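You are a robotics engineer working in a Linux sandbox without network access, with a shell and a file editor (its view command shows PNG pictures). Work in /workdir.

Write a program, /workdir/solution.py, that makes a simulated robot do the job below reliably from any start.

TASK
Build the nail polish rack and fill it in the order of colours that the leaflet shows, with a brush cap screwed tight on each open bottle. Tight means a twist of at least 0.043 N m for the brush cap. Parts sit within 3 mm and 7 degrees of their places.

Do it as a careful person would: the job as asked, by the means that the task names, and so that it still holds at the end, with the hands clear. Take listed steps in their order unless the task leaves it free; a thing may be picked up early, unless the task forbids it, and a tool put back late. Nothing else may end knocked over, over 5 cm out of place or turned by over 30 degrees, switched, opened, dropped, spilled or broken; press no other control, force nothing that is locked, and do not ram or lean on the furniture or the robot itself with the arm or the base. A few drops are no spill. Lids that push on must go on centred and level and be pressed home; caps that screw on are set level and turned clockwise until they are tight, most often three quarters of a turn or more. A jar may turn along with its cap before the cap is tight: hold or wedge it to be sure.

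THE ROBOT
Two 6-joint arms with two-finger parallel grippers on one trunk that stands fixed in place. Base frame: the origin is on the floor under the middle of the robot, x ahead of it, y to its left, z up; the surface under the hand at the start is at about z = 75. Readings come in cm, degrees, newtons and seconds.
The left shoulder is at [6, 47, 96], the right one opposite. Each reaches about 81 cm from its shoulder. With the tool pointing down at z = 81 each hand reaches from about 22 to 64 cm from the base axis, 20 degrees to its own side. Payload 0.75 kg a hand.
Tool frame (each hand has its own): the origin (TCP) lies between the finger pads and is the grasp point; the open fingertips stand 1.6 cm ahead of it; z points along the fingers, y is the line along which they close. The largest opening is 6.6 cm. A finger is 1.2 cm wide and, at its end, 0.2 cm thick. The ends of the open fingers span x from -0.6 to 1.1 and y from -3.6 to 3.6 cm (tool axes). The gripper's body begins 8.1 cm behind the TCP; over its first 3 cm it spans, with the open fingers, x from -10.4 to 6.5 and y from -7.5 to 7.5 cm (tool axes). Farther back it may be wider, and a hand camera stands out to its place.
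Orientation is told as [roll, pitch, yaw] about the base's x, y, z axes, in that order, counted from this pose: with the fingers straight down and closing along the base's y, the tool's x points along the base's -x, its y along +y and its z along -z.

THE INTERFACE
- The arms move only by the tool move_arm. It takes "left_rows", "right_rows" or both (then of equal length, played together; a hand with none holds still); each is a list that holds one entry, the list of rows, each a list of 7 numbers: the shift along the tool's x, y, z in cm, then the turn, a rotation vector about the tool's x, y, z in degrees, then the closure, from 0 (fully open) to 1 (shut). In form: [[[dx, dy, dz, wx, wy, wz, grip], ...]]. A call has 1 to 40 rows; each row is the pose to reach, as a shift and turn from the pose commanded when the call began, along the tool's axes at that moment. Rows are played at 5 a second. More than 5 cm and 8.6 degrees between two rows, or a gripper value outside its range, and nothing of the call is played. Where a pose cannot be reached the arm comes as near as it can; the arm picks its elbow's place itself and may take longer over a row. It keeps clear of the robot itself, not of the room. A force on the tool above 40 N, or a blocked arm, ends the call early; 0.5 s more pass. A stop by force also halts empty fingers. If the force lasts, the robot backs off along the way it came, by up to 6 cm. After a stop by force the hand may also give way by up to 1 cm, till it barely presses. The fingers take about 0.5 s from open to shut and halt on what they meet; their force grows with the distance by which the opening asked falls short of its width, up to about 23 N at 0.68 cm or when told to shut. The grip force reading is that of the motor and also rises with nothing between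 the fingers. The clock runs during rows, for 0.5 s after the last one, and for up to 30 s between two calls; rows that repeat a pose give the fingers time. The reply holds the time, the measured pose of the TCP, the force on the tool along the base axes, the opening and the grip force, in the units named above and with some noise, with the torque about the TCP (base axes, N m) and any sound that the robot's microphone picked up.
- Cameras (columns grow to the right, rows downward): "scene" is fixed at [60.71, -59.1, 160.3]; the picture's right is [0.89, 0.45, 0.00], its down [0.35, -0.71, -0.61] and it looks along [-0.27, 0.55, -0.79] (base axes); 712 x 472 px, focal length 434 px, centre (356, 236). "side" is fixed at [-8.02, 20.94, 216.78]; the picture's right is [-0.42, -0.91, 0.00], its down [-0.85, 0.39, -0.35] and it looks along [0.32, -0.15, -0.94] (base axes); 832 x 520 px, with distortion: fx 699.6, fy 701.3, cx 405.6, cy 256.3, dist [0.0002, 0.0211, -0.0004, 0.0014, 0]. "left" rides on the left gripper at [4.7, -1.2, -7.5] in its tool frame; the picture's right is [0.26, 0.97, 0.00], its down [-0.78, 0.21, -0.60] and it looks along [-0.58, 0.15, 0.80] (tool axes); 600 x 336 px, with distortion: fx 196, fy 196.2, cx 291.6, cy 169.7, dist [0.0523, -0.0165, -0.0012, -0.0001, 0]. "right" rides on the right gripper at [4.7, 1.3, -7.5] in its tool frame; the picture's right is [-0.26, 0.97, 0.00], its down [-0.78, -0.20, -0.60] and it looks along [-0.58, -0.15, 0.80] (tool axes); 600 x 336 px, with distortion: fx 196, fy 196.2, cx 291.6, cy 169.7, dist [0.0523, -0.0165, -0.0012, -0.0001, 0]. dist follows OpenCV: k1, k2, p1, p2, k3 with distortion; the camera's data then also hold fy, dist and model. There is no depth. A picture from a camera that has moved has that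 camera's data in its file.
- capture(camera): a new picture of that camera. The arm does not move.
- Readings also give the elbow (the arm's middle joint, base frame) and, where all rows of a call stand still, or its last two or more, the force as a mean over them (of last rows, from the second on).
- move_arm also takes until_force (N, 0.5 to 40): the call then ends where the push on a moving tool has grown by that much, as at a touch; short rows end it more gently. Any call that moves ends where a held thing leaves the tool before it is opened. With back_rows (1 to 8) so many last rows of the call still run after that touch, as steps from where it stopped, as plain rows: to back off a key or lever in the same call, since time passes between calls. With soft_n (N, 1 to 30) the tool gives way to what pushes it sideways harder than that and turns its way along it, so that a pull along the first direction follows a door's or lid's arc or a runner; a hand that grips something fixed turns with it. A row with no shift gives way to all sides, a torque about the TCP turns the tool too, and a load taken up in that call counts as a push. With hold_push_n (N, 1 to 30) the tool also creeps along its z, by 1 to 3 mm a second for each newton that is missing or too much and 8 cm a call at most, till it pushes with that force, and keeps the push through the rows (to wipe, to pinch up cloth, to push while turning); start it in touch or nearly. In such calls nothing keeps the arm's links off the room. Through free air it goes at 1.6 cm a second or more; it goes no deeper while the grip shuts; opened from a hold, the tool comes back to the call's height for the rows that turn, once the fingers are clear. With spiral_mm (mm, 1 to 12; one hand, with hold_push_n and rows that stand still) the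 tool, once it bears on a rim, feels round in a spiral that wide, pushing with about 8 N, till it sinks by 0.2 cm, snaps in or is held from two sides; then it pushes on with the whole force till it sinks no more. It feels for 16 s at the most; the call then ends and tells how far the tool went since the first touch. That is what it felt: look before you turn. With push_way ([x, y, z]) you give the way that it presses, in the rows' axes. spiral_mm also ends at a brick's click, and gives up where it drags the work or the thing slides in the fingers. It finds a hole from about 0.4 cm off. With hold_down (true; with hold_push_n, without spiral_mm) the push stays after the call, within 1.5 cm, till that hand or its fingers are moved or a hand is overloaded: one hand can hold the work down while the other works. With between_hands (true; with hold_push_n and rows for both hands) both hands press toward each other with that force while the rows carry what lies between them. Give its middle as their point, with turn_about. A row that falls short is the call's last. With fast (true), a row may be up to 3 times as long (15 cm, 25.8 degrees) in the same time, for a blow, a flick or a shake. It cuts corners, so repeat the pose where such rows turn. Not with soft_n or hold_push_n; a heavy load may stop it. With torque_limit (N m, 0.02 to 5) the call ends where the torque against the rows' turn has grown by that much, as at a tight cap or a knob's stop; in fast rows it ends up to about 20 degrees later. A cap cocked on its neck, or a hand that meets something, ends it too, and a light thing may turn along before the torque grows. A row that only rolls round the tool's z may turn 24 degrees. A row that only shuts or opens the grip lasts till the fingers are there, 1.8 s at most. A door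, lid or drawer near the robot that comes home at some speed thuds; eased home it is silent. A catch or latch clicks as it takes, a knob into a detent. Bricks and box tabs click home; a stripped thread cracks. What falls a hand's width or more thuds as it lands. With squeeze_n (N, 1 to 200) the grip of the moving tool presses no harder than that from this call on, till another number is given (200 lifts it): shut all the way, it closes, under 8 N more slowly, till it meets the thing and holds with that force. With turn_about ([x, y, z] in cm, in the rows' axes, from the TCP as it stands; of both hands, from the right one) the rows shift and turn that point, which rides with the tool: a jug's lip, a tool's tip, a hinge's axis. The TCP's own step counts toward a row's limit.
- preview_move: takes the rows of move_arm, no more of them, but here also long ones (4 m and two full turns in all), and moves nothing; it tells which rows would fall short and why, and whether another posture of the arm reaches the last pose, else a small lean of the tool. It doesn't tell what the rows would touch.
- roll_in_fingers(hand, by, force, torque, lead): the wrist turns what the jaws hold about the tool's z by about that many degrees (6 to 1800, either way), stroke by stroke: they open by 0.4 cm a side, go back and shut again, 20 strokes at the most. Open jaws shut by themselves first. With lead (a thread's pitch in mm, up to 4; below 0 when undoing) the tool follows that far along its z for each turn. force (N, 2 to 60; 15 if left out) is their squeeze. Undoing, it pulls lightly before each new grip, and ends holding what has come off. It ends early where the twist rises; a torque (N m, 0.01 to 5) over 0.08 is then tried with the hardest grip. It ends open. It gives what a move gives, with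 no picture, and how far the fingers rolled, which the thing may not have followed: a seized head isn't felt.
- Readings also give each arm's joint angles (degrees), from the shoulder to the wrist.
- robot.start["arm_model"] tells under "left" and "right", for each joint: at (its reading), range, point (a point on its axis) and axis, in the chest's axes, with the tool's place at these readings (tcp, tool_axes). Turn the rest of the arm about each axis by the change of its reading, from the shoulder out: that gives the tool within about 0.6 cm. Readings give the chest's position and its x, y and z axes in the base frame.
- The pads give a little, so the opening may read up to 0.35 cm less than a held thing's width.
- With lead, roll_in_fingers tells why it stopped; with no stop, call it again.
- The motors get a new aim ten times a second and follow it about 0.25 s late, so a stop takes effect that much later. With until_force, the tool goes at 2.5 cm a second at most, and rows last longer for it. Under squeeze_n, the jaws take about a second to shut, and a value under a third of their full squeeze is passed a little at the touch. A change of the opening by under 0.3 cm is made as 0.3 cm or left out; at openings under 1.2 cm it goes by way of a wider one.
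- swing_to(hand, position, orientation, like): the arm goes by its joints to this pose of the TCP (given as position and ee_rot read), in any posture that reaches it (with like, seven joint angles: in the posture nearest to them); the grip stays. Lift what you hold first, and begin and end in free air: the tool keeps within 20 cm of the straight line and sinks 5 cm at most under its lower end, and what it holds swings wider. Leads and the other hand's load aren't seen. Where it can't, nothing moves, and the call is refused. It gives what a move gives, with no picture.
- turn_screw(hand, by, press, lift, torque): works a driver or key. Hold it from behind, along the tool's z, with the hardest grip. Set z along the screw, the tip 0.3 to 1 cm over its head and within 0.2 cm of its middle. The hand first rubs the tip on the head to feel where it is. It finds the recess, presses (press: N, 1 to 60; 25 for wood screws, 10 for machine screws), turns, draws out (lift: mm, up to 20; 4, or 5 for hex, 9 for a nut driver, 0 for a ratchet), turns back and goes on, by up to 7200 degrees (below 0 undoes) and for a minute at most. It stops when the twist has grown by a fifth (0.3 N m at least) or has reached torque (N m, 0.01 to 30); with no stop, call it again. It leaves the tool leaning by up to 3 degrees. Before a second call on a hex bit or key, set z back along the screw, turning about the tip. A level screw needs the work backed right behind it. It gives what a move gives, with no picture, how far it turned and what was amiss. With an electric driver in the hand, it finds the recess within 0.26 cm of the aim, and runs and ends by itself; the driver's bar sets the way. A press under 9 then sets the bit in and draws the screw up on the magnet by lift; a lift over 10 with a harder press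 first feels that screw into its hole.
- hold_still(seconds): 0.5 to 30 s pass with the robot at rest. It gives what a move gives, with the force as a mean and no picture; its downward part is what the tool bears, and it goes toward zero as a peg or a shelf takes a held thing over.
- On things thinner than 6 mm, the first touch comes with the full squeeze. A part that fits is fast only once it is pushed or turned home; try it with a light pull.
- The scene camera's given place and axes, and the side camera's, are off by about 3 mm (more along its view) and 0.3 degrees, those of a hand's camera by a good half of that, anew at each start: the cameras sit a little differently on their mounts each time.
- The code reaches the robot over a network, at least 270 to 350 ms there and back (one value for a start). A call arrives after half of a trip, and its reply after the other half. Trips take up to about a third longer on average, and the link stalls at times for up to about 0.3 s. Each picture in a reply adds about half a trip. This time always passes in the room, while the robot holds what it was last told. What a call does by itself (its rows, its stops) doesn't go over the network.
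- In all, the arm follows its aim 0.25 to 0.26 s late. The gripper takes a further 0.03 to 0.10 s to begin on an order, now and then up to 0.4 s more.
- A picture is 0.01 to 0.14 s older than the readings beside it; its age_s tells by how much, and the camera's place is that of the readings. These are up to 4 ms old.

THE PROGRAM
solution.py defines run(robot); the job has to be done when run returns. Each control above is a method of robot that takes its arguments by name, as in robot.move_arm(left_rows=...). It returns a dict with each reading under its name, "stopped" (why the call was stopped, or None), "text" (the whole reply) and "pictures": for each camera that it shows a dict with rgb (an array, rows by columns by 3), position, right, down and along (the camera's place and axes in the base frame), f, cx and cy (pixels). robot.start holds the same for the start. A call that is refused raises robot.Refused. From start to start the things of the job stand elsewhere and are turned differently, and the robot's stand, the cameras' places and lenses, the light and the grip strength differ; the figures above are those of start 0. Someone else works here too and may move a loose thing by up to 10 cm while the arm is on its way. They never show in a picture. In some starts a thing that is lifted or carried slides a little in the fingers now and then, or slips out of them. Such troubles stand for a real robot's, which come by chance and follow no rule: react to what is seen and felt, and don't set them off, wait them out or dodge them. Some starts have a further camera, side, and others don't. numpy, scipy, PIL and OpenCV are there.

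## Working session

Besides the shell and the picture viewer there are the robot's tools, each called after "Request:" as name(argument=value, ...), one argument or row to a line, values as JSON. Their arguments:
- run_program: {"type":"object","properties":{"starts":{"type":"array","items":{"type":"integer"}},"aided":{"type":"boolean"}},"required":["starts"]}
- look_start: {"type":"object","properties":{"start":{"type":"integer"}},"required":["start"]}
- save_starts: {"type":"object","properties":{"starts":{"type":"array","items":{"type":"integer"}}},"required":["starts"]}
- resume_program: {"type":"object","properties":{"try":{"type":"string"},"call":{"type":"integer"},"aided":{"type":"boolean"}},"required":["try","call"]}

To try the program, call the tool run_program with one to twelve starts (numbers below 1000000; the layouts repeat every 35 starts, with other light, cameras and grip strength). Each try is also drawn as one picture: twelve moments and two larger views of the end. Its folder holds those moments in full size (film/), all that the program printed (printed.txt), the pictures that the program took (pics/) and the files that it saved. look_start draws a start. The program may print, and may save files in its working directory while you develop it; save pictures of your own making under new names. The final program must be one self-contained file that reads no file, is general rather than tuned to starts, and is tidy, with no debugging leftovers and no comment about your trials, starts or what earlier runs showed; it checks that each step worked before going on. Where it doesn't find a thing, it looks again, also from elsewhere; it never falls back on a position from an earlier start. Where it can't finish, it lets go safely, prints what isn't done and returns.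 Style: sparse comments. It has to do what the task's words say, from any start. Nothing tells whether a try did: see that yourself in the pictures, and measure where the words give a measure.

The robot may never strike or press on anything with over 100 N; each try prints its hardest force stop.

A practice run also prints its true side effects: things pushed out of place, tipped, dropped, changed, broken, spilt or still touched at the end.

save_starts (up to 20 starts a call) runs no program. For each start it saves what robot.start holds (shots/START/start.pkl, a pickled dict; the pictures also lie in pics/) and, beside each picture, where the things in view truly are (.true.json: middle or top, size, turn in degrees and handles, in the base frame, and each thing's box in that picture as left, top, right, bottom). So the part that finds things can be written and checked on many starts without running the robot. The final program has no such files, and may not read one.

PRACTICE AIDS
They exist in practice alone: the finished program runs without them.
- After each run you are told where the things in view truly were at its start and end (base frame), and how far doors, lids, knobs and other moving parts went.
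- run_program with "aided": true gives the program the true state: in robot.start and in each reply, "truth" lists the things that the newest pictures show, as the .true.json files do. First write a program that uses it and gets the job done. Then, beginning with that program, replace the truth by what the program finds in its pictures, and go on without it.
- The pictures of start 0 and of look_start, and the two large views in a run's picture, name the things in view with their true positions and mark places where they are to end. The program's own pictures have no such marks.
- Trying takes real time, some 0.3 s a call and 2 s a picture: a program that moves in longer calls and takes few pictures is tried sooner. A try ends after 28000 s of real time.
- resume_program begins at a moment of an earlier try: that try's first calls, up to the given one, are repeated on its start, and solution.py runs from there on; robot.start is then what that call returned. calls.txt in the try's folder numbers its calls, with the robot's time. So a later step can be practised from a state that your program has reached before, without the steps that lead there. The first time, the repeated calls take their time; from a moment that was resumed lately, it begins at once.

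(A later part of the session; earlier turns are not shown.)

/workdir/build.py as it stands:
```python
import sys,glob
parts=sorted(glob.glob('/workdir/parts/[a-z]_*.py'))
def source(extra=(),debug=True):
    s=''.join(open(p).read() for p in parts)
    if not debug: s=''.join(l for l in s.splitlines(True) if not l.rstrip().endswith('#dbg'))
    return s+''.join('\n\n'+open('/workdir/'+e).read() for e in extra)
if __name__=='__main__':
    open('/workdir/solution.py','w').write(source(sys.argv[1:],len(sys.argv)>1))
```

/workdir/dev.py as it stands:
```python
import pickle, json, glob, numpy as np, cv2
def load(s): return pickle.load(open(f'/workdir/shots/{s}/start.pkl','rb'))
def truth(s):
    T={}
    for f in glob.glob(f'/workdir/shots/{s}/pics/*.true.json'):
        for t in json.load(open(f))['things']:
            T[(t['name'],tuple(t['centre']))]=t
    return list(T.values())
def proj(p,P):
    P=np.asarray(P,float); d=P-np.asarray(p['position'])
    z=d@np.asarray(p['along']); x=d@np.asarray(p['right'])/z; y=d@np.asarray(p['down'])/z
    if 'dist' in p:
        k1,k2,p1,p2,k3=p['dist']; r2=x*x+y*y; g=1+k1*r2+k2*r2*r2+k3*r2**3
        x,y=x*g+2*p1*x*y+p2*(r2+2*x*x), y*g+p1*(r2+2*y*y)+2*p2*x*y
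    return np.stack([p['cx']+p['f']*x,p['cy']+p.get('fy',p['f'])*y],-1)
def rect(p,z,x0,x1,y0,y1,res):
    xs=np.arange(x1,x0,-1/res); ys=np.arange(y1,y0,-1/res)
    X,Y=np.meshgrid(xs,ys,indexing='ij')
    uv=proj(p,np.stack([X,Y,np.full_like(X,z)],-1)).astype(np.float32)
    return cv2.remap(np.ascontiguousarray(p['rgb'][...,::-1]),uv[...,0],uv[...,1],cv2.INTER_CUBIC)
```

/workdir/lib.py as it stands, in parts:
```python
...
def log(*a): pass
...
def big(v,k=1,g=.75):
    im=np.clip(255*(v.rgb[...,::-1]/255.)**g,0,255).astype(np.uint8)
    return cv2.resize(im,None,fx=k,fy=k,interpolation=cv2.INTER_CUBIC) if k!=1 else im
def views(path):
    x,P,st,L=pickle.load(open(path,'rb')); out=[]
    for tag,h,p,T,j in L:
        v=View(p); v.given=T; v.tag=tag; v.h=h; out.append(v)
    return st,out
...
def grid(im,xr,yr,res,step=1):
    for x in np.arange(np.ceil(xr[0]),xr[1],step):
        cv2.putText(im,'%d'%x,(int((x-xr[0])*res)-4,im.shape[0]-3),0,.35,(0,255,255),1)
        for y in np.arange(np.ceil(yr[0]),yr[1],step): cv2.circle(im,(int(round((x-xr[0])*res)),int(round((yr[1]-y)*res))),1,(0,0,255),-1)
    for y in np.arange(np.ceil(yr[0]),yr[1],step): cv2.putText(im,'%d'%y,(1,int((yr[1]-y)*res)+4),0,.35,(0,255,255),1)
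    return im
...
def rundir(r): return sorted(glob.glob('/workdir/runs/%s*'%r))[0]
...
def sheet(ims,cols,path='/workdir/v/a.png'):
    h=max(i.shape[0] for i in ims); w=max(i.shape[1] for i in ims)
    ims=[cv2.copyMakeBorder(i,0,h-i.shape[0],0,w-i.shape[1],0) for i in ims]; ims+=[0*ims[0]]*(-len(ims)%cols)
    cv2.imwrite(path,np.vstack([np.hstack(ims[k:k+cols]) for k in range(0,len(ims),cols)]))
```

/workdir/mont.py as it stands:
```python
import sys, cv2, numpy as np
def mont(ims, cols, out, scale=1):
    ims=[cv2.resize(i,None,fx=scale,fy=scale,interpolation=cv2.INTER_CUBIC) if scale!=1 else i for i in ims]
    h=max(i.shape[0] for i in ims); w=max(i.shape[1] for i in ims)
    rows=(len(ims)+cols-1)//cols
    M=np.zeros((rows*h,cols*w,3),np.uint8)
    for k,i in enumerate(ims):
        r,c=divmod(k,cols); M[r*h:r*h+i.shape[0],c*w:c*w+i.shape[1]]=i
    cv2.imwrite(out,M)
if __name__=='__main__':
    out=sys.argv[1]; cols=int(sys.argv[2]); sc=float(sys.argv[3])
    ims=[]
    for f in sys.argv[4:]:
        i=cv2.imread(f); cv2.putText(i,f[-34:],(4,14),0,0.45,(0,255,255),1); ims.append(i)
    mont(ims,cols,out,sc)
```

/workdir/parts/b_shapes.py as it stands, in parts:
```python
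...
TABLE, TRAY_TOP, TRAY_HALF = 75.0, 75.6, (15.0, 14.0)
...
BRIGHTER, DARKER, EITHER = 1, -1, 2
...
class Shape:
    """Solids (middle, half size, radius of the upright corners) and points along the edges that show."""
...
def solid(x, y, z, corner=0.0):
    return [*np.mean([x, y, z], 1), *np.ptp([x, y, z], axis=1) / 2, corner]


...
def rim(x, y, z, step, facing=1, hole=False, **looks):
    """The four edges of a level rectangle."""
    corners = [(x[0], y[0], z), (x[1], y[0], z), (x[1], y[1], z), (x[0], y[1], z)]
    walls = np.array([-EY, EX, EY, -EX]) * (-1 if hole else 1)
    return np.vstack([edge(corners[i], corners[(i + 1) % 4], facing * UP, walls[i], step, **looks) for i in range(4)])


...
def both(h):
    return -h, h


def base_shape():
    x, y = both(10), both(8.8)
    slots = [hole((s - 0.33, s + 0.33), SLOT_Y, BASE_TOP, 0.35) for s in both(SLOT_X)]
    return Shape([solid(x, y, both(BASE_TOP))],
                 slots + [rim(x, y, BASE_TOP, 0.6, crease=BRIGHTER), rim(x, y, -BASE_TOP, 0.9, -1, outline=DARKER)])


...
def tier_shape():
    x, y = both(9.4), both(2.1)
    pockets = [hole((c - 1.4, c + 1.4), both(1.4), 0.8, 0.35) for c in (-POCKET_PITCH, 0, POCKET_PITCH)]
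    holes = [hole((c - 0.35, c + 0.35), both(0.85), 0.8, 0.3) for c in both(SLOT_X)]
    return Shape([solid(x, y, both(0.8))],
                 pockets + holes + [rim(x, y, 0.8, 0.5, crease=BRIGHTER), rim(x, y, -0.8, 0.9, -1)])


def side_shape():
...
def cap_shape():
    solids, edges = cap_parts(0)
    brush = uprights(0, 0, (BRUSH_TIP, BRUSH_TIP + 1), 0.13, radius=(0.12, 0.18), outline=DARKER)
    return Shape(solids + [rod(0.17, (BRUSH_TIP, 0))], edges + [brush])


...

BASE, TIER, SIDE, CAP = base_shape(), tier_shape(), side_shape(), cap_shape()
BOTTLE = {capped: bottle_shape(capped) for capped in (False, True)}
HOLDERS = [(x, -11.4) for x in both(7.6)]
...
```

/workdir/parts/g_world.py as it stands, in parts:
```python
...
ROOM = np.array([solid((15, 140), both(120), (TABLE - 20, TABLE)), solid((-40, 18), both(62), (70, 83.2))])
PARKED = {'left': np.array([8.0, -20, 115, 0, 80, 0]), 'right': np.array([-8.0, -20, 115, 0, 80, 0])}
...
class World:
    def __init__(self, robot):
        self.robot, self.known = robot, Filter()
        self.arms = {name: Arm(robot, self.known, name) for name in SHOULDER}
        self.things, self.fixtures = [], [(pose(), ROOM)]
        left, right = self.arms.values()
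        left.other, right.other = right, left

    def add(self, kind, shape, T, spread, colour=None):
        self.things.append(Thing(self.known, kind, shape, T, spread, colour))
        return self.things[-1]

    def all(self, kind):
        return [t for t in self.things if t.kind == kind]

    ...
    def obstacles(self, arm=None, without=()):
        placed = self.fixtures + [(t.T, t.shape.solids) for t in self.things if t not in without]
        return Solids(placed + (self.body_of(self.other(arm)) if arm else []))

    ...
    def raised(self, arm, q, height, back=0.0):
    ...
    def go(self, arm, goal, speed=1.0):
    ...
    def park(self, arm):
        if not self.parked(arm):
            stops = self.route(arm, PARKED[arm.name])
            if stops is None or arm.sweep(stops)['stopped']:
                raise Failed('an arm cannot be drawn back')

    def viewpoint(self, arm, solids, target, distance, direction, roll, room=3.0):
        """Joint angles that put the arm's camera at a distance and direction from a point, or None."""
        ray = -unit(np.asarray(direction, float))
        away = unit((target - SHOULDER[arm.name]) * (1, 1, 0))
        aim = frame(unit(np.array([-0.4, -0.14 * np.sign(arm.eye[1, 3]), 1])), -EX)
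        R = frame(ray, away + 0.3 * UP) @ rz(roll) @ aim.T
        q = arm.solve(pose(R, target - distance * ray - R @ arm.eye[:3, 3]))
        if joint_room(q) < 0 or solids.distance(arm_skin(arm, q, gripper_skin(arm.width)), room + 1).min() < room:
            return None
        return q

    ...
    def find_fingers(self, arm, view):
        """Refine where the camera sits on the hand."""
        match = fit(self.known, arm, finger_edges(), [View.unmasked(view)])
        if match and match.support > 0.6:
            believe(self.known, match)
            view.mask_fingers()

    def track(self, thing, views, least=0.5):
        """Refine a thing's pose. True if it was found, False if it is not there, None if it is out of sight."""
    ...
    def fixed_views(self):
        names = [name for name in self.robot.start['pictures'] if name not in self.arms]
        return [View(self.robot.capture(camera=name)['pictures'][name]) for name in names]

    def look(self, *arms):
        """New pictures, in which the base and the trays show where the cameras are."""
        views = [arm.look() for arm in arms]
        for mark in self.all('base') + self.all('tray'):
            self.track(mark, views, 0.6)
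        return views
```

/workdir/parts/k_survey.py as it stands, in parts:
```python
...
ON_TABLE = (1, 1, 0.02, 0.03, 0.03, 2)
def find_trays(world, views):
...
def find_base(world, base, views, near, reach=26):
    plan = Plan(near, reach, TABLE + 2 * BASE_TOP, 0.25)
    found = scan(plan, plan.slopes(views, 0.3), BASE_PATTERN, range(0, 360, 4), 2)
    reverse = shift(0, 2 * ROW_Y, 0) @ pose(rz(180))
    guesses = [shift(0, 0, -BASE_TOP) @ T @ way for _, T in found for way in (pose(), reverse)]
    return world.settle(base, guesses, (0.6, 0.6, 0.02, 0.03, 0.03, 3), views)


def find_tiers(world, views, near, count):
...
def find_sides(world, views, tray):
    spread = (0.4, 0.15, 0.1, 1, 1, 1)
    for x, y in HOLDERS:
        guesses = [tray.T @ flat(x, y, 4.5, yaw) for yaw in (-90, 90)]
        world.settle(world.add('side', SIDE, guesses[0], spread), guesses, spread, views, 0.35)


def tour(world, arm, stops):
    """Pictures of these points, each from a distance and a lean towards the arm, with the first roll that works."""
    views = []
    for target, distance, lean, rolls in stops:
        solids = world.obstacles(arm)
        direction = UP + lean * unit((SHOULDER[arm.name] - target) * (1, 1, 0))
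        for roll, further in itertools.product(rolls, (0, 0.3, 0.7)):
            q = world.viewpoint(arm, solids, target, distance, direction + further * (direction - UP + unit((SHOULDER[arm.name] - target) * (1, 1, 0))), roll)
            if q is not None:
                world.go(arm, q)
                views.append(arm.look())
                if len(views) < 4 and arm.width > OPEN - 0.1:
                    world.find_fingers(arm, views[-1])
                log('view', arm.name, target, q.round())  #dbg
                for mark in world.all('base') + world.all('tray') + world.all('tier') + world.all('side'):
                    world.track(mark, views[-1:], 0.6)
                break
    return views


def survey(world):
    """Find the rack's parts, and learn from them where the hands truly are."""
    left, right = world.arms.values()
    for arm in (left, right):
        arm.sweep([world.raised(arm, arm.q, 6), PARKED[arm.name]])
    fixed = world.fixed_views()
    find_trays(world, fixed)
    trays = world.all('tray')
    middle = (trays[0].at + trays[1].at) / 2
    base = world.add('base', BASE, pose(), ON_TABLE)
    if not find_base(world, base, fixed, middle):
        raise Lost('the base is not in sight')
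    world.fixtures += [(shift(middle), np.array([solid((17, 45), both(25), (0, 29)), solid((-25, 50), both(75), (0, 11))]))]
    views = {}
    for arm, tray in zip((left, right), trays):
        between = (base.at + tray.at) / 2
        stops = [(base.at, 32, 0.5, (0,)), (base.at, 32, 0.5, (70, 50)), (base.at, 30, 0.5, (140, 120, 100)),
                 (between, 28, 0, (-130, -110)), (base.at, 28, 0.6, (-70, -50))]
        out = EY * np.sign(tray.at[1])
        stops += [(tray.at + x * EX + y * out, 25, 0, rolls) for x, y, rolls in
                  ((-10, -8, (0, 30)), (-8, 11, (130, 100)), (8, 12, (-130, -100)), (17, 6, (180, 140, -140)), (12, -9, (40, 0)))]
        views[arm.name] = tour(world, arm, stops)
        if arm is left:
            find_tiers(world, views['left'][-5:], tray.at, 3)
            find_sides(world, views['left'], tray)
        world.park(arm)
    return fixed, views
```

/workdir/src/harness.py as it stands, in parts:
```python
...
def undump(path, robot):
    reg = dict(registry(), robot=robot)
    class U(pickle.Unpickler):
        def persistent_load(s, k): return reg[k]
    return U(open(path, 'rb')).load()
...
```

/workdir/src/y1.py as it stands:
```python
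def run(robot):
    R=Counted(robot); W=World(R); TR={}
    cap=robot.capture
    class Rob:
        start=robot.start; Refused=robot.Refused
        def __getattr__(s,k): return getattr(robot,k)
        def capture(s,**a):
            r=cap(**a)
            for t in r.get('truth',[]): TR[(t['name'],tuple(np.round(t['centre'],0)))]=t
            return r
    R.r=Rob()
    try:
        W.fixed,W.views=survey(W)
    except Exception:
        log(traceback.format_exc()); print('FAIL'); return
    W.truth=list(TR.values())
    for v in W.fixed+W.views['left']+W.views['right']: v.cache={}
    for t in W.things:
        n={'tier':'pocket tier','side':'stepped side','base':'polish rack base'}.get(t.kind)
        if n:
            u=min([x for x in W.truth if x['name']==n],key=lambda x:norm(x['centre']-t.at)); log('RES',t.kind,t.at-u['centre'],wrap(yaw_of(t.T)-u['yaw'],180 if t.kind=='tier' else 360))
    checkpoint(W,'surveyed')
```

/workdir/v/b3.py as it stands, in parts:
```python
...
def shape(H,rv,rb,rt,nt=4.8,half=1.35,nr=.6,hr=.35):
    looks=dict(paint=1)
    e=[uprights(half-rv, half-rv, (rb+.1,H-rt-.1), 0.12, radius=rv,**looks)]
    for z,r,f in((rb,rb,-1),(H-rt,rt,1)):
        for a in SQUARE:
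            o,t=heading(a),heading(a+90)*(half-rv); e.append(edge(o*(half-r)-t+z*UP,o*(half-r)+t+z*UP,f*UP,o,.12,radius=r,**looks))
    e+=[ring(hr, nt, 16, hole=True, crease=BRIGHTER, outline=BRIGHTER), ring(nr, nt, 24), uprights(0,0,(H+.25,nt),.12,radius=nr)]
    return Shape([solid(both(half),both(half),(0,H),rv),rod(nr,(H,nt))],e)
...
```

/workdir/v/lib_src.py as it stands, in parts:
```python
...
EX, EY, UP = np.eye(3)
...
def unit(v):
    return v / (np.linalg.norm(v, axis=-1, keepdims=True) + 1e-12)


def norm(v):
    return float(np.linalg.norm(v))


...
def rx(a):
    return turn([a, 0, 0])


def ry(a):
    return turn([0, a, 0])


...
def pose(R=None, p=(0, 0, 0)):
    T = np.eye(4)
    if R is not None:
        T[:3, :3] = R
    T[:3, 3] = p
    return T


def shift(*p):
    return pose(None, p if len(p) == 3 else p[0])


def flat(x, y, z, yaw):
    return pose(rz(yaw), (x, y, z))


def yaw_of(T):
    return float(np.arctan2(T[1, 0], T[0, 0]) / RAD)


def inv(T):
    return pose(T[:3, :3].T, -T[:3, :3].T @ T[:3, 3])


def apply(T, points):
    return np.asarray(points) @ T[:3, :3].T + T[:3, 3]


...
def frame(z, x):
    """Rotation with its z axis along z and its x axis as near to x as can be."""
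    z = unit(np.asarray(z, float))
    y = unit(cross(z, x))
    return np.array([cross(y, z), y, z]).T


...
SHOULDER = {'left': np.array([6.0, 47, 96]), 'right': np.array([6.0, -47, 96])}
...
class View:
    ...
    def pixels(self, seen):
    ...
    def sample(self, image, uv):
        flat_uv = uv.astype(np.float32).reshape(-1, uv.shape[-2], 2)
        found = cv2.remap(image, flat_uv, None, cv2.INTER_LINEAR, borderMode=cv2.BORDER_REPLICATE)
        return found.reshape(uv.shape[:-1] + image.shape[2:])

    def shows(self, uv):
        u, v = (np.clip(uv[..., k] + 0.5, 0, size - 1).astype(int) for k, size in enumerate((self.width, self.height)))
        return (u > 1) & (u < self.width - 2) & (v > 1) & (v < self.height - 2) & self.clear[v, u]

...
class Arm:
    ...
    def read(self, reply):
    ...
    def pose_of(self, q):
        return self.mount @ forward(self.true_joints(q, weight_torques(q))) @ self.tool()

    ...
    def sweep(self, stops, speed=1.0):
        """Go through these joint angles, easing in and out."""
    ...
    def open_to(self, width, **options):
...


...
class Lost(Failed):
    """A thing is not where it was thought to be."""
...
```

Request:
run_program(
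  starts=[1,5,9],
  aided=true,
)

```text
start 1: the program ran to its end; ended at 135 s after 44 calls; force stops 0; side effects: none; picture: runs/035_start1/film.png
truly, at the start (base frame, cm): polish rack base middle [36.6, 0.1, 75.7], turned 94.0 degrees; stepped side middle [31.3, 21.0, 80.1], turned -94.0 degrees; stepped side middle [46.4, 19.8, 80.1], turned -94.0 degrees; pocket tier middle [30.6, 36.1, 76.4], turned -94.0 degrees; pocket tier middle [39.5, 35.4, 76.4], turned -94.0 degrees; pocket tier middle [53.6, 29.7, 76.4], turned -176.0 degrees; polish bottle middle [31.9, -34.2, 79.1], turned 1.0 degrees; polish bottle middle [45.1, -17.2, 79.1], turned -24.0 degrees; polish bottle middle [54.0, -30.1, 79.1], turned -131.0 degrees; polish bottle middle [25.3, -49.3, 76.3], turned -35.0 degrees; polish bottle middle [38.8, -12.9, 76.3], turned 160.0 degrees; polish bottle middle [31.8, -16.9, 79.1], turned 84.0 degrees; polish bottle middle [44.3, -26.5, 78.0], turned 163.0 degrees; polish bottle middle [43.8, -31.5, 78.0], turned 71.0 degrees; polish bottle middle [31.8, -24.7, 78.0], turned -117.0 degrees; brush cap middle [54.6, -18.5, 76.5], turned 104.0 degrees
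truly, at the end (base frame, cm): polish rack base middle [36.6, 0.1, 75.7], turned 94.0 degrees; stepped side middle [31.3, 21.0, 80.1], turned -94.0 degrees; stepped side middle [46.4, 19.8, 80.1], turned -94.0 degrees; pocket tier middle [30.6, 36.1, 76.4], turned -94.0 degrees; pocket tier middle [39.5, 35.4, 76.4], turned -94.0 degrees; pocket tier middle [53.6, 29.7, 76.4], turned -176.0 degrees; polish bottle middle [31.9, -34.2, 79.1], turned 1.0 degrees; polish bottle middle [45.1, -17.2, 79.1], turned -24.0 degrees; polish bottle middle [54.0, -30.1, 79.1], turned -131.0 degrees; polish bottle middle [25.3, -49.3, 76.3], turned -35.0 degrees; polish bottle middle [38.8, -12.9, 76.3], turned 160.0 degrees; polish bottle middle [31.8, -16.9, 79.1], turned 84.0 degrees; polish bottle middle [44.3, -26.5, 78.0], turned 163.0 degrees; polish bottle middle [43.8, -31.5, 78.0], turned 71.0 degrees; polish bottle middle [31.8, -24.7, 78.0], turned -117.0 degrees; brush cap middle [54.6, -18.5, 76.5], turned 104.0 degrees

start 5: the program ran to its end; ended at 135 s after 44 calls; force stops 0; side effects: none; picture: runs/035_start5/film.png
truly, at the start (base frame, cm): polish rack base middle [35.8, -3.4, 75.7], turned -90.0 degrees; stepped side middle [27.8, 15.4, 80.1], turned -90.0 degrees; stepped side middle [43.0, 15.3, 80.1], turned -90.0 degrees; pocket tier middle [26.0, 30.4, 76.4], turned -90.0 degrees; pocket tier middle [35.0, 30.4, 76.4], turned -90.0 degrees; pocket tier middle [47.2, 34.0, 76.4], turned 140.0 degrees; polish bottle middle [35.4, -37.7, 79.1], turned -108.0 degrees; polish bottle middle [19.9, -52.8, 76.3], turned 68.0 degrees; polish bottle middle [29.0, -46.6, 79.1], turned -57.0 degrees; polish bottle middle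 [36.4, -31.6, 79.1], turned -1.0 degrees; polish bottle middle [25.5, -41.6, 78.0], turned 98.0 degrees; polish bottle middle [38.3, -43.3, 79.1], turned 29.0 degrees; polish bottle middle [50.7, -45.1, 77.7], turned -127.0 degrees; polish bottle middle [32.7, -17.1, 76.3], turned 41.0 degrees; polish bottle middle [28.6, -32.4, 78.0], turned 169.0 degrees; brush cap middle [45.7, -17.1, 75.9], turned -127.0 degrees
truly, at the end (base frame, cm): polish rack base middle [35.8, -3.4, 75.7], turned -90.0 degrees; stepped side middle [27.8, 15.4, 80.1], turned -90.0 degrees; stepped side middle [43.0, 15.3, 80.1], turned -90.0 degrees; pocket tier middle [26.0, 30.4, 76.4], turned -90.0 degrees; pocket tier middle [35.0, 30.4, 76.4], turned -90.0 degrees; pocket tier middle [47.2, 34.0, 76.4], turned 140.0 degrees; polish bottle middle [35.4, -37.7, 79.1], turned -108.0 degrees; polish bottle middle [19.9, -52.8, 76.3], turned 68.0 degrees; polish bottle middle [29.0, -46.6, 79.1], turned -57.0 degrees; polish bottle middle [36.4, -31.6, 79.1], turned -1.0 degrees; polish bottle middle [25.5, -41.6, 78.0], turned 98.0 degrees; polish bottle middle [38.3, -43.3, 79.1], turned 29.0 degrees; polish bottle middle [50.7, -45.1, 77.7], turned -127.0 degrees; polish bottle middle [32.7, -17.1, 76.3], turned 41.0 degrees; polish bottle middle [28.6, -32.4, 78.0], turned 169.0 degrees; brush cap middle [45.7, -17.1, 75.9], turned -127.0 degrees

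start 9: the program ran to its end; ended at 128 s after 44 calls; force stops 0; side effects: none; picture: runs/035_start9/film.png
truly, at the start (base frame, cm): polish rack base middle [46.3, 0.5, 75.7], turned -74.0 degrees; stepped side middle [41.4, 21.1, 80.1], turned -90.0 degrees; stepped side middle [56.6, 21.0, 80.1], turned -90.0 degrees; pocket tier middle [37.7, 33.6, 76.4], turned -89.0 degrees; pocket tier middle [50.2, 40.7, 76.4], turned -87.0 degrees; pocket tier middle [68.5, 32.3, 76.2], turned -149.0 degrees; polish bottle middle [41.9, -49.6, 76.3], turned -33.0 degrees; polish bottle middle [46.8, -21.8, 79.1], turned 79.0 degrees; polish bottle middle [40.6, -25.8, 79.1], turned 121.0 degrees; polish bottle middle [63.8, -30.7, 79.1], turned 114.0 degrees; polish bottle middle [50.0, -26.2, 78.0], turned -1.0 degrees; polish bottle middle [49.1, -39.5, 79.1], turned -93.0 degrees; polish bottle middle [39.7, -43.1, 78.0], turned -177.0 degrees; polish bottle middle [51.4, -31.3, 78.0], turned 8.0 degrees; polish bottle middle [40.9, -32.7, 78.0], turned -130.0 degrees; brush cap middle [60.7, -14.8, 76.5], turned -179.0 degrees
truly, at the end (base frame, cm): polish rack base middle [46.3, 0.5, 75.7], turned -74.0 degrees; stepped side middle [41.4, 21.1, 80.1], turned -90.0 degrees; stepped side middle [56.6, 21.0, 80.1], turned -90.0 degrees; pocket tier middle [37.7, 33.6, 76.4], turned -89.0 degrees; pocket tier middle [50.2, 40.7, 76.4], turned -87.0 degrees; pocket tier middle [68.5, 32.3, 76.2], turned -149.0 degrees; polish bottle middle [41.9, -49.6, 76.3], turned -33.0 degrees; polish bottle middle [46.8, -21.8, 79.1], turned 79.0 degrees; polish bottle middle [40.6, -25.8, 79.1], turned 121.0 degrees; polish bottle middle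 [63.8, -30.7, 79.1], turned 114.0 degrees; polish bottle middle [50.0, -26.2, 78.0], turned -1.0 degrees; polish bottle middle [49.1, -39.5, 79.1], turned -93.0 degrees; polish bottle middle [39.7, -43.1, 78.0], turned -177.0 degrees; polish bottle middle [51.4, -31.3, 78.0], turned 8.0 degrees; polish bottle middle [40.9, -32.7, 78.0], turned -130.0 degrees; brush cap middle [60.7, -14.8, 76.5], turned -179.0 degrees
```

```bash
cd /workdir; for s in 1 5 9; do ./lg 035_start$s 'RES|settle|Err|ck' 110; done; ./lg 035_start9 'view| NO' 100 | head -40
```

```text
 settle tray [.9 .89]
 settle tray [.85 .82]
 settle base [.94 .83 .7 .94]
 settle tier []
 settle tier []
 settle tier []
 settle tier []
 settle tier []
 settle tier []
 settle tier []
 settle tier []
 settle tier []
 settle side []
 settle side []
RES base [-1.22 -.27 .05] .06
RES side [-.67 -.31 -. ] 179.62
RES side [-.62 -.28 -. ] 179.62
== ck 44 surveyed t=135 cpu=3
 settle tray [.76 .51]
 settle tray [.78 .58]
 settle base [.98 .79 .73 .94]
 settle tier []
 settle tier []
 settle tier []
 settle tier []
 settle tier []
 settle tier []
 settle tier []
 settle tier []
 settle tier []
 settle side []
 settle side []
RES base [.28 -.03 .05] .09
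RES side [.12 -.52 . ] 179.63
RES side [.11 -.52 . ] 179.63
== ck 44 surveyed t=135 cpu=3
 settle tray [.91 .59]
 settle tray [.95 .91]
 settle base [.92 .65 .65 .92]
 settle tier []
 settle tier []
 settle tier []
 settle tier []
 settle tier []
 settle tier []
 settle tier []
 settle tier []
 settle tier []
 settle side []
 settle side []
RES base [.02 -.25 .05] -.16
RES side [.06 -.77 -. ] 179.66
RES side [.06 -.76 . ] 179.66
== ck 44 surveyed t=128 cpu=3
view left [46.32 .25 75.75] [-46. 33. 60. -8. 83. 4.]
view left [46.32 .25 75.75] [-58. 28. 70. 19. 74. 52.]
view left [46.32 .25 75.75] [-61. 16. 102. 47. 38. 90.]
view left [47.73 15.97 75.68] [-30. 20. 88. -16. 55. -118.]
view left [39.13 23.69 75.6 ] [-32. 31. 75. -7. 96. 3.]
view left [41.13 42.69 75.6 ] [-22. 3. 118. 27. 60. 99.]
view left [57.13 43.69 75.6 ] [3. 20. 93. -18. 49. -116.]
view left [66.13 37.69 75.6 ] [-5. 37. 65. -10. 57. -134.]
view right [46.32 .25 75.75] [46. 34. 58. 8. 84. -4.]
view right [46.32 .25 75.75] [38. 21. 87. 34. 56. 39.]
view right [46.32 .25 75.75] [44. 12. 112. 55. 14. 85.]
view right [47.81 -14.73 75.68] [48. 31. 70. -23. 77. -114.]
view right [46.32 .25 75.75] [58. 28. 78. -22. 62. -47.]
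view right [39.29 -21.71 75.6 ] [34. 34. 70. 7. 98. -2.]
view right [41.29 -40.71 75.6 ] [. -5. 128. 22. 41. 107.]
view right [57.29 -41.71 75.6 ] [16. 30. 77. -24. 71. -111.]
view right [66.29 -35.71 75.6 ] [7. 39. 62. 10. 58. 134.]
```

```bash
cd /workdir; python3 - <<'E'
p='parts/g_world.py'; s=open(p).read()
s=s.replace("self.things, self.fixtures = [], [(pose(), ROOM)]","self.things, self.fixtures, self.unseen = [], [(pose(), ROOM)], []")
s=s.replace("placed = self.fixtures + [(t.T, t.shape.solids) for t in self.things if t not in without]","placed = self.fixtures + self.unseen + [(t.T, t.shape.solids) for t in self.things if t not in without]")
open(p,'w').write(s)
p='parts/k_survey.py'; s=open(p).read()
s=s.replace("world.fixtures += [(shift(middle)","world.unseen = [(shift(middle)")
open(p,'w').write(s)
E
python3 build.py src/harness.py src/y1.py
```

```text
(no output)
```

Request:
run_program(
  starts=[1,9],
  aided=true,
)

```text
start 1: the program ran to its end; ended at 135 s after 44 calls; force stops 0; side effects: none; picture: runs/036_start1/film.png
truly, at the start (base frame, cm): polish rack base middle [36.6, 0.1, 75.7], turned 94.0 degrees; stepped side middle [31.3, 21.0, 80.1], turned -94.0 degrees; stepped side middle [46.4, 19.8, 80.1], turned -94.0 degrees; pocket tier middle [30.6, 36.1, 76.4], turned -94.0 degrees; pocket tier middle [39.5, 35.4, 76.4], turned -94.0 degrees; pocket tier middle [53.6, 29.7, 76.4], turned -176.0 degrees; polish bottle middle [31.9, -34.2, 79.1], turned 1.0 degrees; polish bottle middle [45.1, -17.2, 79.1], turned -24.0 degrees; polish bottle middle [54.0, -30.1, 79.1], turned -131.0 degrees; polish bottle middle [25.3, -49.3, 76.3], turned -35.0 degrees; polish bottle middle [38.8, -12.9, 76.3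], turned 160.0 degrees; polish bottle middle [31.8, -16.9, 79.1], turned 84.0 degrees; polish bottle middle [44.3, -26.5, 78.0], turned 163.0 degrees; polish bottle middle [43.8, -31.5, 78.0], turned 71.0 degrees; polish bottle middle [31.8, -24.7, 78.0], turned -117.0 degrees; brush cap middle [54.6, -18.5, 76.5], turned 104.0 degrees
truly, at the end (base frame, cm): polish rack base middle [36.6, 0.1, 75.7], turned 94.0 degrees; stepped side middle [31.3, 21.0, 80.1], turned -94.0 degrees; stepped side middle [46.4, 19.8, 80.1], turned -94.0 degrees; pocket tier middle [30.6, 36.1, 76.4], turned -94.0 degrees; pocket tier middle [39.5, 35.4, 76.4], turned -94.0 degrees; pocket tier middle [53.6, 29.7, 76.4], turned -176.0 degrees; polish bottle middle [31.9, -34.2, 79.1], turned 1.0 degrees; polish bottle middle [45.1, -17.2, 79.1], turned -24.0 degrees; polish bottle middle [54.0, -30.1, 79.1], turned -131.0 degrees; polish bottle middle [25.3, -49.3, 76.3], turned -35.0 degrees; polish bottle middle [38.8, -12.9, 76.3], turned 160.0 degrees; polish bottle middle [31.8, -16.9, 79.1], turned 84.0 degrees; polish bottle middle [44.3, -26.5, 78.0], turned 163.0 degrees; polish bottle middle [43.8, -31.5, 78.0], turned 71.0 degrees; polish bottle middle [31.8, -24.7, 78.0], turned -117.0 degrees; brush cap middle [54.6, -18.5, 76.5], turned 104.0 degrees

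start 9: the program ran to its end; ended at 130 s after 45 calls; force stops 0; side effects: none; picture: runs/036_start9/film.png
truly, at the start (base frame, cm): polish rack base middle [46.3, 0.5, 75.7], turned -74.0 degrees; stepped side middle [41.4, 21.1, 80.1], turned -90.0 degrees; stepped side middle [56.6, 21.0, 80.1], turned -90.0 degrees; pocket tier middle [37.7, 33.6, 76.4], turned -89.0 degrees; pocket tier middle [50.2, 40.7, 76.4], turned -87.0 degrees; pocket tier middle [68.5, 32.3, 76.2], turned -149.0 degrees; polish bottle middle [41.9, -49.6, 76.3], turned -33.0 degrees; polish bottle middle [46.8, -21.8, 79.1], turned 79.0 degrees; polish bottle middle [40.6, -25.8, 79.1], turned 121.0 degrees; polish bottle middle [63.8, -30.7, 79.1], turned 114.0 degrees; polish bottle middle [50.0, -26.2, 78.0], turned -1.0 degrees; polish bottle middle [49.1, -39.5, 79.1], turned -93.0 degrees; polish bottle middle [39.7, -43.1, 78.0], turned -177.0 degrees; polish bottle middle [51.4, -31.3, 78.0], turned 8.0 degrees; polish bottle middle [40.9, -32.7, 78.0], turned -130.0 degrees; brush cap middle [60.7, -14.8, 76.5], turned -179.0 degrees
truly, at the end (base frame, cm): polish rack base middle [46.3, 0.5, 75.7], turned -74.0 degrees; stepped side middle [41.4, 21.1, 80.1], turned -90.0 degrees; stepped side middle [56.6, 21.0, 80.1], turned -90.0 degrees; pocket tier middle [37.7, 33.6, 76.4], turned -89.0 degrees; pocket tier middle [50.2, 40.7, 76.4], turned -87.0 degrees; pocket tier middle [68.5, 32.3, 76.2], turned -149.0 degrees; polish bottle middle [41.9, -49.6, 76.3], turned -33.0 degrees; polish bottle middle [46.8, -21.8, 79.1], turned 79.0 degrees; polish bottle middle [40.6, -25.8, 79.1], turned 121.0 degrees; polish bottle middle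 [63.8, -30.7, 79.1], turned 114.0 degrees; polish bottle middle [50.0, -26.2, 78.0], turned -1.0 degrees; polish bottle middle [49.1, -39.5, 79.1], turned -93.0 degrees; polish bottle middle [39.7, -43.1, 78.0], turned -177.0 degrees; polish bottle middle [51.4, -31.3, 78.0], turned 8.0 degrees; polish bottle middle [40.9, -32.7, 78.0], turned -130.0 degrees; brush cap middle [60.7, -14.8, 76.5], turned -179.0 degrees
```

```bash
cd /workdir; for s in 1 9; do ./lg 036_start$s 'RES|settle|Err|ck|^tier' 110; done; ./lg 036_start1 'view| NO' 100 | head -40
```

```text
 settle tray [.9 .89]
 settle tray [.85 .82]
 settle base [.94 .83 .7 .94]
tier .94 [38.69 35.4 76.4 ]
 settle tier [.92]
tier .93 [29.69 36. 76.4 ]
 settle tier [.96]
tier .91 [52.69 29.6 76.4 ]
 settle tier [.91]
 settle side [.74 .27]
 settle side [.74 .26]
RES base [-.78 -.32 .05] .05
RES tier [-.81 -.29 .08] -.37
RES tier [-.88 -.31 .07] -.34
RES tier [-.81 -.27 .07] .06
RES side [-.82 -.29 -.02] -.23
RES side [-.79 -.31 .01] -.47
== ck 44 surveyed t=135 cpu=4
 settle tray [.91 .58]
 settle tray [.95 .92]
 settle base [.92 .65 .65 .92]
tier 1.09 [68.57 31.98 76.4 ]
 settle tier [.98]
tier .98 [37.77 33.38 76.4 ]
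 settle tier [.97]
tier .93 [50.17 40.38 76.4 ]
 settle tier [.97]
 settle side [.78 .28]
 settle side [.73 .25]
RES base [-.01 -.58 .04] -.18
RES tier [.06 -.56 .08] -.54
RES tier [.03 -.53 .08] -.27
RES tier [.1 -.51 .08] -.33
RES side [.04 -.56 -.01] -.38
RES side [.07 -.58 -.01] -.46
== ck 45 surveyed t=129 cpu=4
view left [35.38 -.18 75.75] [-54. 19. 81. -9. 75. 6.]
view left [35.38 -.18 75.75] [-68. 16. 89. 21. 66. 49.]
view left [35.38 -.18 75.75] [-72. 7. 116. 53. 34. 83.]
view left [37.23 15.64 75.68] [-38. 7. 107. -17. 47. -114.]
view left [29.07 23.46 75.6 ] [-42. 18. 97. -6. 85. 4.]
view left [31.07 42.46 75.6 ] [-32. -13. 137. 27. 58. 93.]
view left [47.07 43.46 75.6 ] [3. 4. 118. -19. 39. -110.]
view left [56.07 37.46 75.6 ] [-15. 18. 97. 15. 42. 166.]
view right [35.75 -.2 75.75] [54. 19. 81. 9. 75. -6.]
view right [35.75 -.2 75.75] [41. 10. 103. 40. 54. 30.]
view right [35.75 -.2 75.75] [49. 3. 125. 72. 15. 67.]
view right [37.21 -15.07 75.67] [56. 17. 92. -22. 70. -109.]
view right [35.75 -.2 75.75] [66. 18. 95. -22. 58. -44.]
view right [28.67 -21.93 75.59] [43. 21. 92. 8. 90. -5.]
view right [30.67 -40.93 75.59] [-2. -23. 145. 25. 45. 101.]
view right [46.67 -41.93 75.59] [19. 14. 104. -24. 64. -104.]
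view right [55.67 -35.93 75.59] [16. 20. 94. -11. 47. -167.]
```

```bash
cd /workdir; cat > v/s3.py <<'E'
from lib import *
r=sys.argv[1]; f=sorted(glob.glob(rundir(r)+'/ck_*'))[-1]; W=undump(f,None)
V=W.views[sys.argv[2]]; idx=[int(i) for i in sys.argv[3:]] or range(len(V))
sheet([big(V[i],1,.8) for i in idx],3 if len(idx)>4 else 2)
E
./py v/s3.py 036_start1 right
```

```text
(no output)
```

View /workdir/v/a.png

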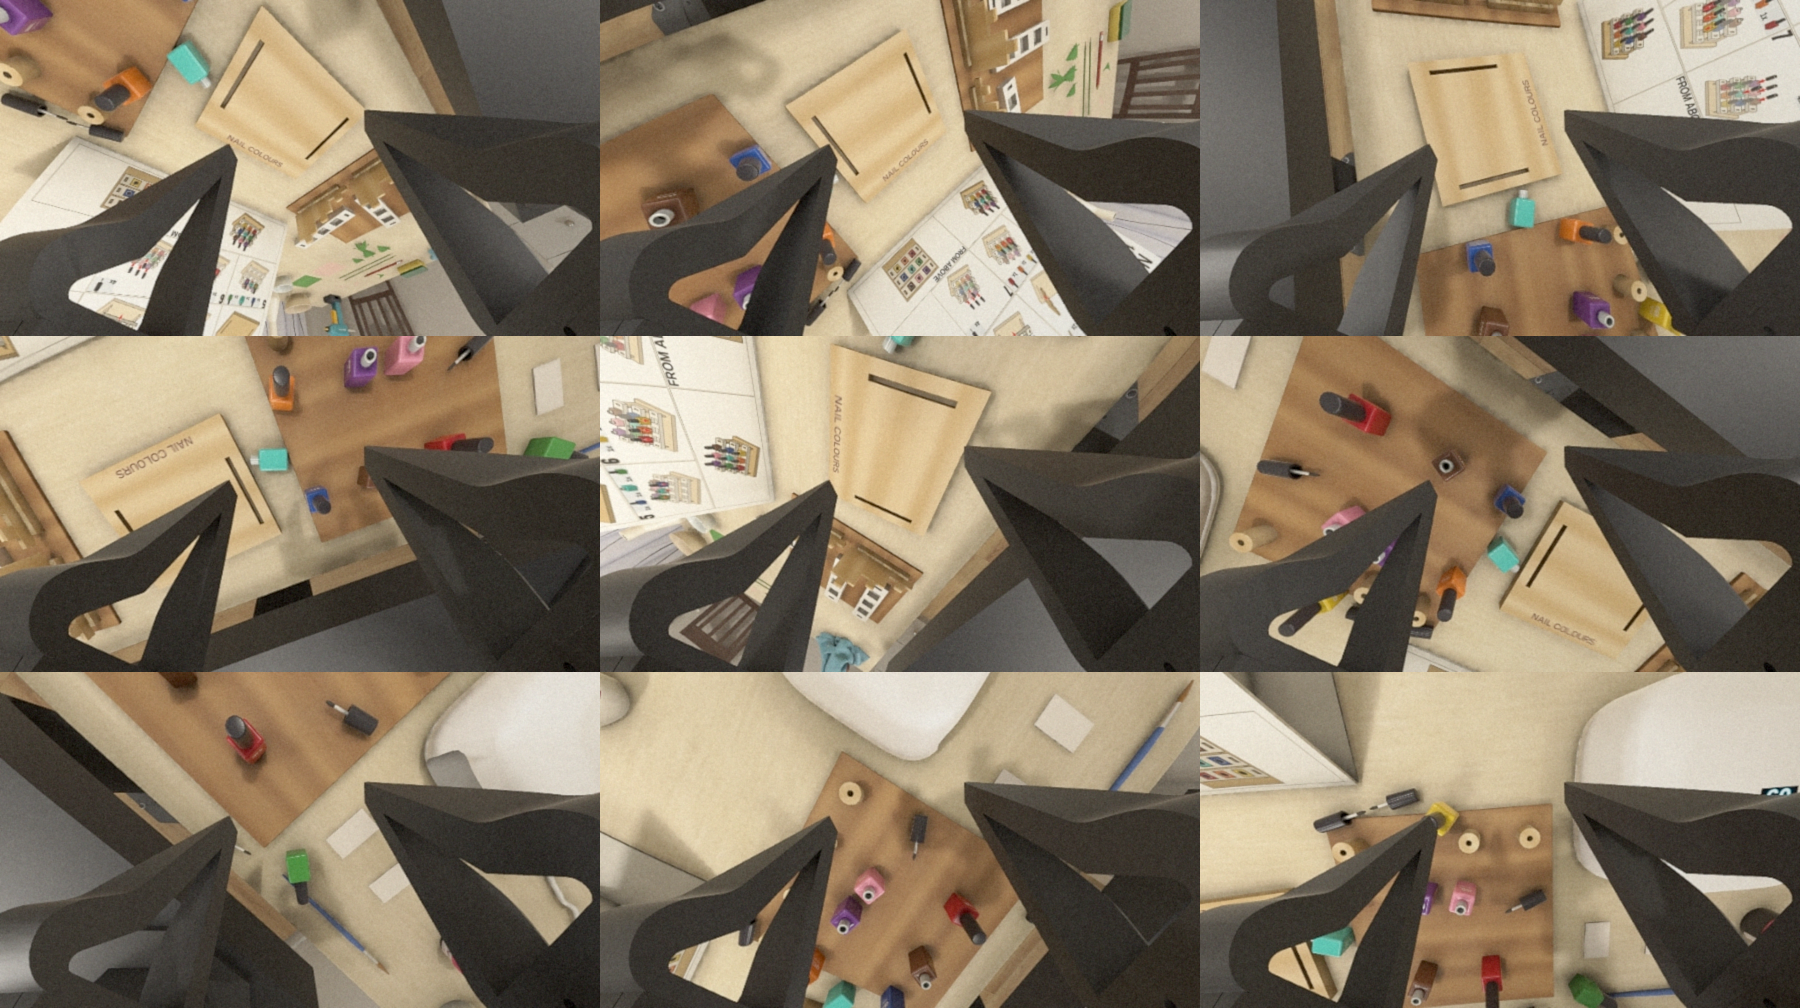

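```bash
cd /workdir; cat > v/s4.py <<'E'
from lib import *
from scipy.optimize import minimize
out=[]
for r in ('036_start1','036_start9'):
    f=sorted(glob.glob(rundir(r)+'/ck_*'))[-1]; W=undump(f,None)
    V=W.views['left']+W.views['right']; tr=W.all('tray'); mid=(tr[0].at+tr[1].at)/2
    print([ (t.at,round(yaw_of(t.T),1)) for t in tr])
    def plane(p): return flat(mid[0]+p[0],mid[1],75,p[2])@pose(ry(-p[1])@np.array([[0,1,0],[-1,0,0],[0,0,1.]]))
    X,Y=np.meshgrid(np.arange(-19,19,.2),np.arange(1,22,.2)); G=np.dstack([X,Y,0*X])
    def cost(p,bl=2):
        P=apply(plane(p),G); I=[];M=[]
        for v in V:
            s=apply(inv(v.T),P); uv=v.pixels(s); m=v.shows(uv)&(s[...,2]>.45*np.linalg.norm(s,axis=2))
            if m.mean()<.1: continue
            g=np.log(v.sample(v.image,uv).mean(2)+10); g=cv2.GaussianBlur(g,(0,0),bl)-cv2.GaussianBlur(g,(0,0),4*bl); I.append(g); M.append(cv2.erode(m.astype(np.uint8),np.ones((9,9)))>0)
        I=np.array(I);M=np.array(M); n=M.sum(0); mu=(I*M).sum(0)/np.maximum(n,1); k=M&(n>1)
        return ((I-mu)**2*k).sum()/((I**2*k).sum())
    best=min(((cost((x,l,0),3),x,l) for x in np.arange(16,22,1.) for l in range(35,80,4)))
    res=minimize(cost,[best[1],best[2],0],method='Nelder-Mead',options=dict(xatol=.03,fatol=1e-4,initial_simplex=np.array([best[1],best[2],0])+np.vstack([np.zeros(3),np.diag([.5,2,2])]))); print(best,res.x,res.fun)
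    T=plane(res.x); acc=0;wt=1e-9
    for v in V+W.fixed:
        X2,Y2=np.meshgrid(np.arange(-24,24,1/14),np.arange(34,-2,-1/14)); P=apply(T,np.dstack([X2,Y2,0*X2])); s=apply(inv(v.T),P); uv=v.pixels(s); d=np.linalg.norm(s,axis=2)
        m=v.shows(uv)&(s[...,2]>.45*d); w=m*(v.focal[0]/d*np.maximum(unit(v.T[:3,3]-P)@T[:3,2],0))**6*(1 if v.arm else .01); acc=acc+v.sample(v.image,uv)*w[...,None]; wt=wt+w
    out.append(grid(np.ascontiguousarray((acc/wt[...,None]).astype(np.uint8)[...,::-1]),(-24,24),(-2,34),14,2))
sheet(out,2)
E
./py v/s4.py
```

```text
[(array([38.93, 31.13, 75.61]), -4.4), (array([ 38.75, -29.83,  75.6 ]), 0.0)]
(np.float64(0.14703810887500418), np.float64(18.0), 55) [18.31 59.63 -0.05] 0.0519696262321997
[(array([49.17, 31.54, 75.61]), -0.3), (array([ 49.39, -30.09,  75.6 ]), -0.2)]
(np.float64(0.13250691708860285), np.float64(19.0), 59) [19.07 60.28 -1.26] 0.043758418352099114
```

View /workdir/v/a.png

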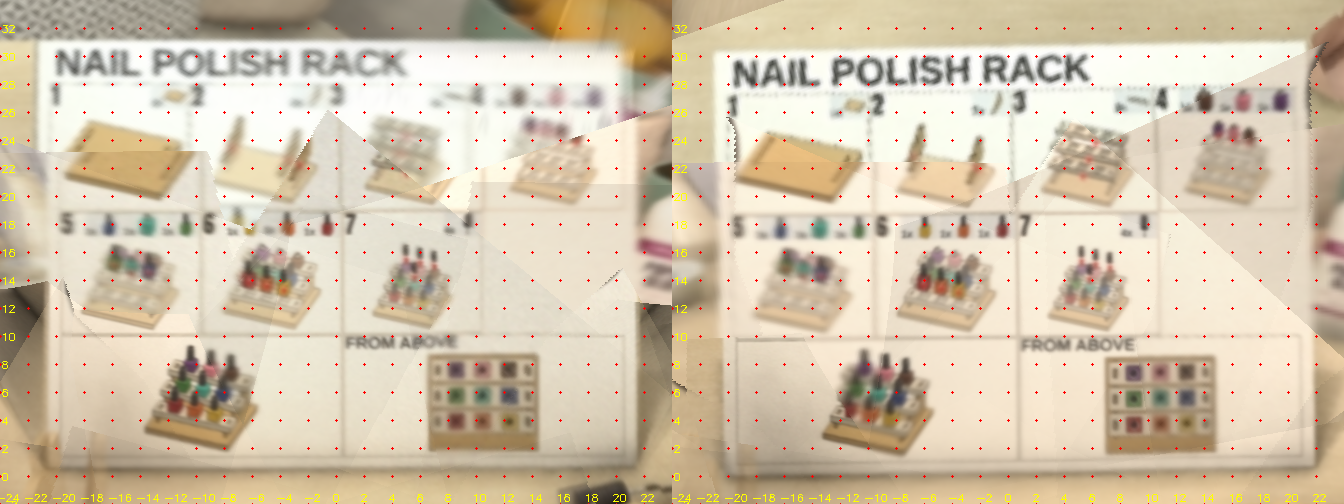

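```bash
cd /workdir; python3 - <<'E'
p='parts/g_world.py'; s=open(p).read()
s=s.replace("aim = frame(unit(np.array([-0.4, -0.14 * np.sign(arm.eye[1, 3]), 1])), -EX)","aim = frame(np.array([-0.4, -0.14 * np.sign(arm.eye[1, 3]), 1]) if arm.width > 5 else UP - 0.17 * EX, -EX)")
open(p,'w').write(s)
p='parts/b_shapes.py'; s=open(p).read()
s=s.replace('''BASE, TIER, SIDE, CAP = base_shape(), tier_shape(), side_shape(), cap_shape()
''','''def leaflet_shape():
    x, y = both(21), (0, 30)
    return Shape([solid(x, y, (-13, -0.1))], [rim(x, y, 0, 0.8, crease=EITHER), rim(*MAP, 0, 0.3, crease=DARKER)])


MAP = ((6.5, 14.2), (1.6, 8.4))
BASE, TIER, SIDE, CAP, LEAFLET = base_shape(), tier_shape(), side_shape(), cap_shape(), leaflet_shape()
''')
open(p,'w').write(s)
p='parts/k_survey.py'; s=open(p).read()
s=s[:s.index('def tour(')]+'''def glance(world, arm, q):
    world.go(arm, q)
    view = arm.look()
    log('view', arm.name, view.T[:3, 3], q.round())  #dbg
    for kind in ('base', 'tray', 'tier', 'side'):
        for mark in world.all(kind):
            world.track(mark, [view], 0.6)
    return view


def towards(arm, point):
    return unit((SHOULDER[arm.name] - point) * (1, 1, 0))


def learn_arm(world, arm, mark):
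    """Look at one thing with the wrist turned in several ways."""
    views = []
    for distance, roll in ((32, 0), (32, 70), (30, 140), (28, -130), (28, -60)):
        solids = world.obstacles(arm)
        for share, lean in itertools.product((1, 0.75), (0.5, 0.8, 0.2, 1.2)):
            q = world.viewpoint(arm, solids, mark.at, distance, UP + lean * towards(arm, mark.at), roll * share)
            if q is not None:
                views.append(glance(world, arm, q))
                if len(views) < 4:
                    world.find_fingers(arm, views[-1])
                break
    return views


def patch(middle, x, y, step):
    return np.array([(middle[0] + i, middle[1] + j, TRAY_TOP + 1) for i in np.arange(x[0], x[1] + 0.1, step)
                     for j in np.arange(y[0], y[1] + 0.1, step)])


def cover(world, arm, points, count, distance=25):
    """Pictures, with the fingers shut, that between them show each of the points from several sides."""
    arm.open_to(0)
    solids, view = world.obstacles(arm), copy.copy(arm.look())
    view.arm, options = None, []
    for target, lean, roll in itertools.product(points[::len(points) // 30 + 1], (0, 0.5), range(0, 360, 45)):
        q = world.viewpoint(arm, solids, target, distance, UP + lean * towards(arm, target), roll)
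        if q is not None:
            view.given = arm.pose_of(q) @ arm.eye
            seen, ray = apply(inv(view.given), points), unit(points - view.given[:3, 3])
            far = np.linalg.norm(seen, axis=1)
            good = view.shows(view.pixels(seen)) * (seen[:, 2] > 0.55 * far) * (distance / far) ** 2 * -ray[:, 2]
            options.append((q, good[:, None, None] * (np.eye(3) - ray[:, None] * ray[:, :, None])))
    known, chosen, views = np.tile(0.1 * np.eye(3), (len(points), 1, 1)), [], []
    for _ in range(min(count, len(options))):
        k = np.argmin([np.linalg.inv(known + more).trace(axis1=1, axis2=2).sum() for _, more in options])
        q, more = options.pop(k)
        known += more
        chosen.append(q)
    while chosen:
        views.append(glance(world, arm, chosen.pop(np.argmin([np.abs(q - arm.q).max() for q in chosen]))))
    return views


def face_leaflet(world, arm, leaflet):
    target, front = apply(leaflet.T, (*np.mean(MAP, 1), 0)), leaflet.T[:3, 2]
    solids, views = world.obstacles(arm), []
    for aside in (0.3, -0.3):
        for distance, rise, roll in itertools.product((17, 20, 24, 28), (0.3, 0.8, 1.5), (0, 180, 45, -45, 90, -90, 135, -135)):
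            q = world.viewpoint(arm, solids, target, distance, front + rise * UP + aside * EY, roll, 2)
            if q is not None:
                views.append(glance(world, arm, q))
                break
    return views


def survey(world):
    """Find the rack's parts, and learn from them where the hands truly are."""
    left, right = world.arms.values()
    for arm in (left, right):
        arm.sweep([world.raised(arm, arm.q, 6), PARKED[arm.name]])
    fixed = world.fixed_views()
    find_trays(world, fixed)
    trays = world.all('tray')
    middle = (trays[0].at + trays[1].at) / 2
    base = world.add('base', BASE, pose(), ON_TABLE)
    if not find_base(world, base, fixed, middle):
        raise Lost('the base is not in sight')
    world.unseen = [(shift(middle), np.array([solid((-25, 50), both(75), (0, 10))]))]
    leaflet = world.add('leaflet', LEAFLET, flat(middle[0] + 18.7, middle[1], TABLE, -90) @ pose(rx(60)), (1, 1, 0.2, 0.5, 1, 1.5))
    views = {'left': learn_arm(world, left, base)}
    above = cover(world, left, patch(trays[0].at, (-18, 24), (-14, 16), 3), 5)
    find_tiers(world, above, trays[0].at, 3)
    views['left'] += above
    find_sides(world, views['left'], trays[0])
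    world.park(left)
    views['right'] = learn_arm(world, right, base)
    world.track(leaflet, views['left'] + views['right'], 0.3)
    views['right'] += cover(world, right, patch(middle, (-21, 29), (-54, -2), 3), 10)
    views['right'] += face_leaflet(world, right, leaflet)
    world.park(right)
    return fixed, views
'''
open(p,'w').write(s)
E
python3 build.py src/harness.py src/y1.py
```

```text
(no output)
```

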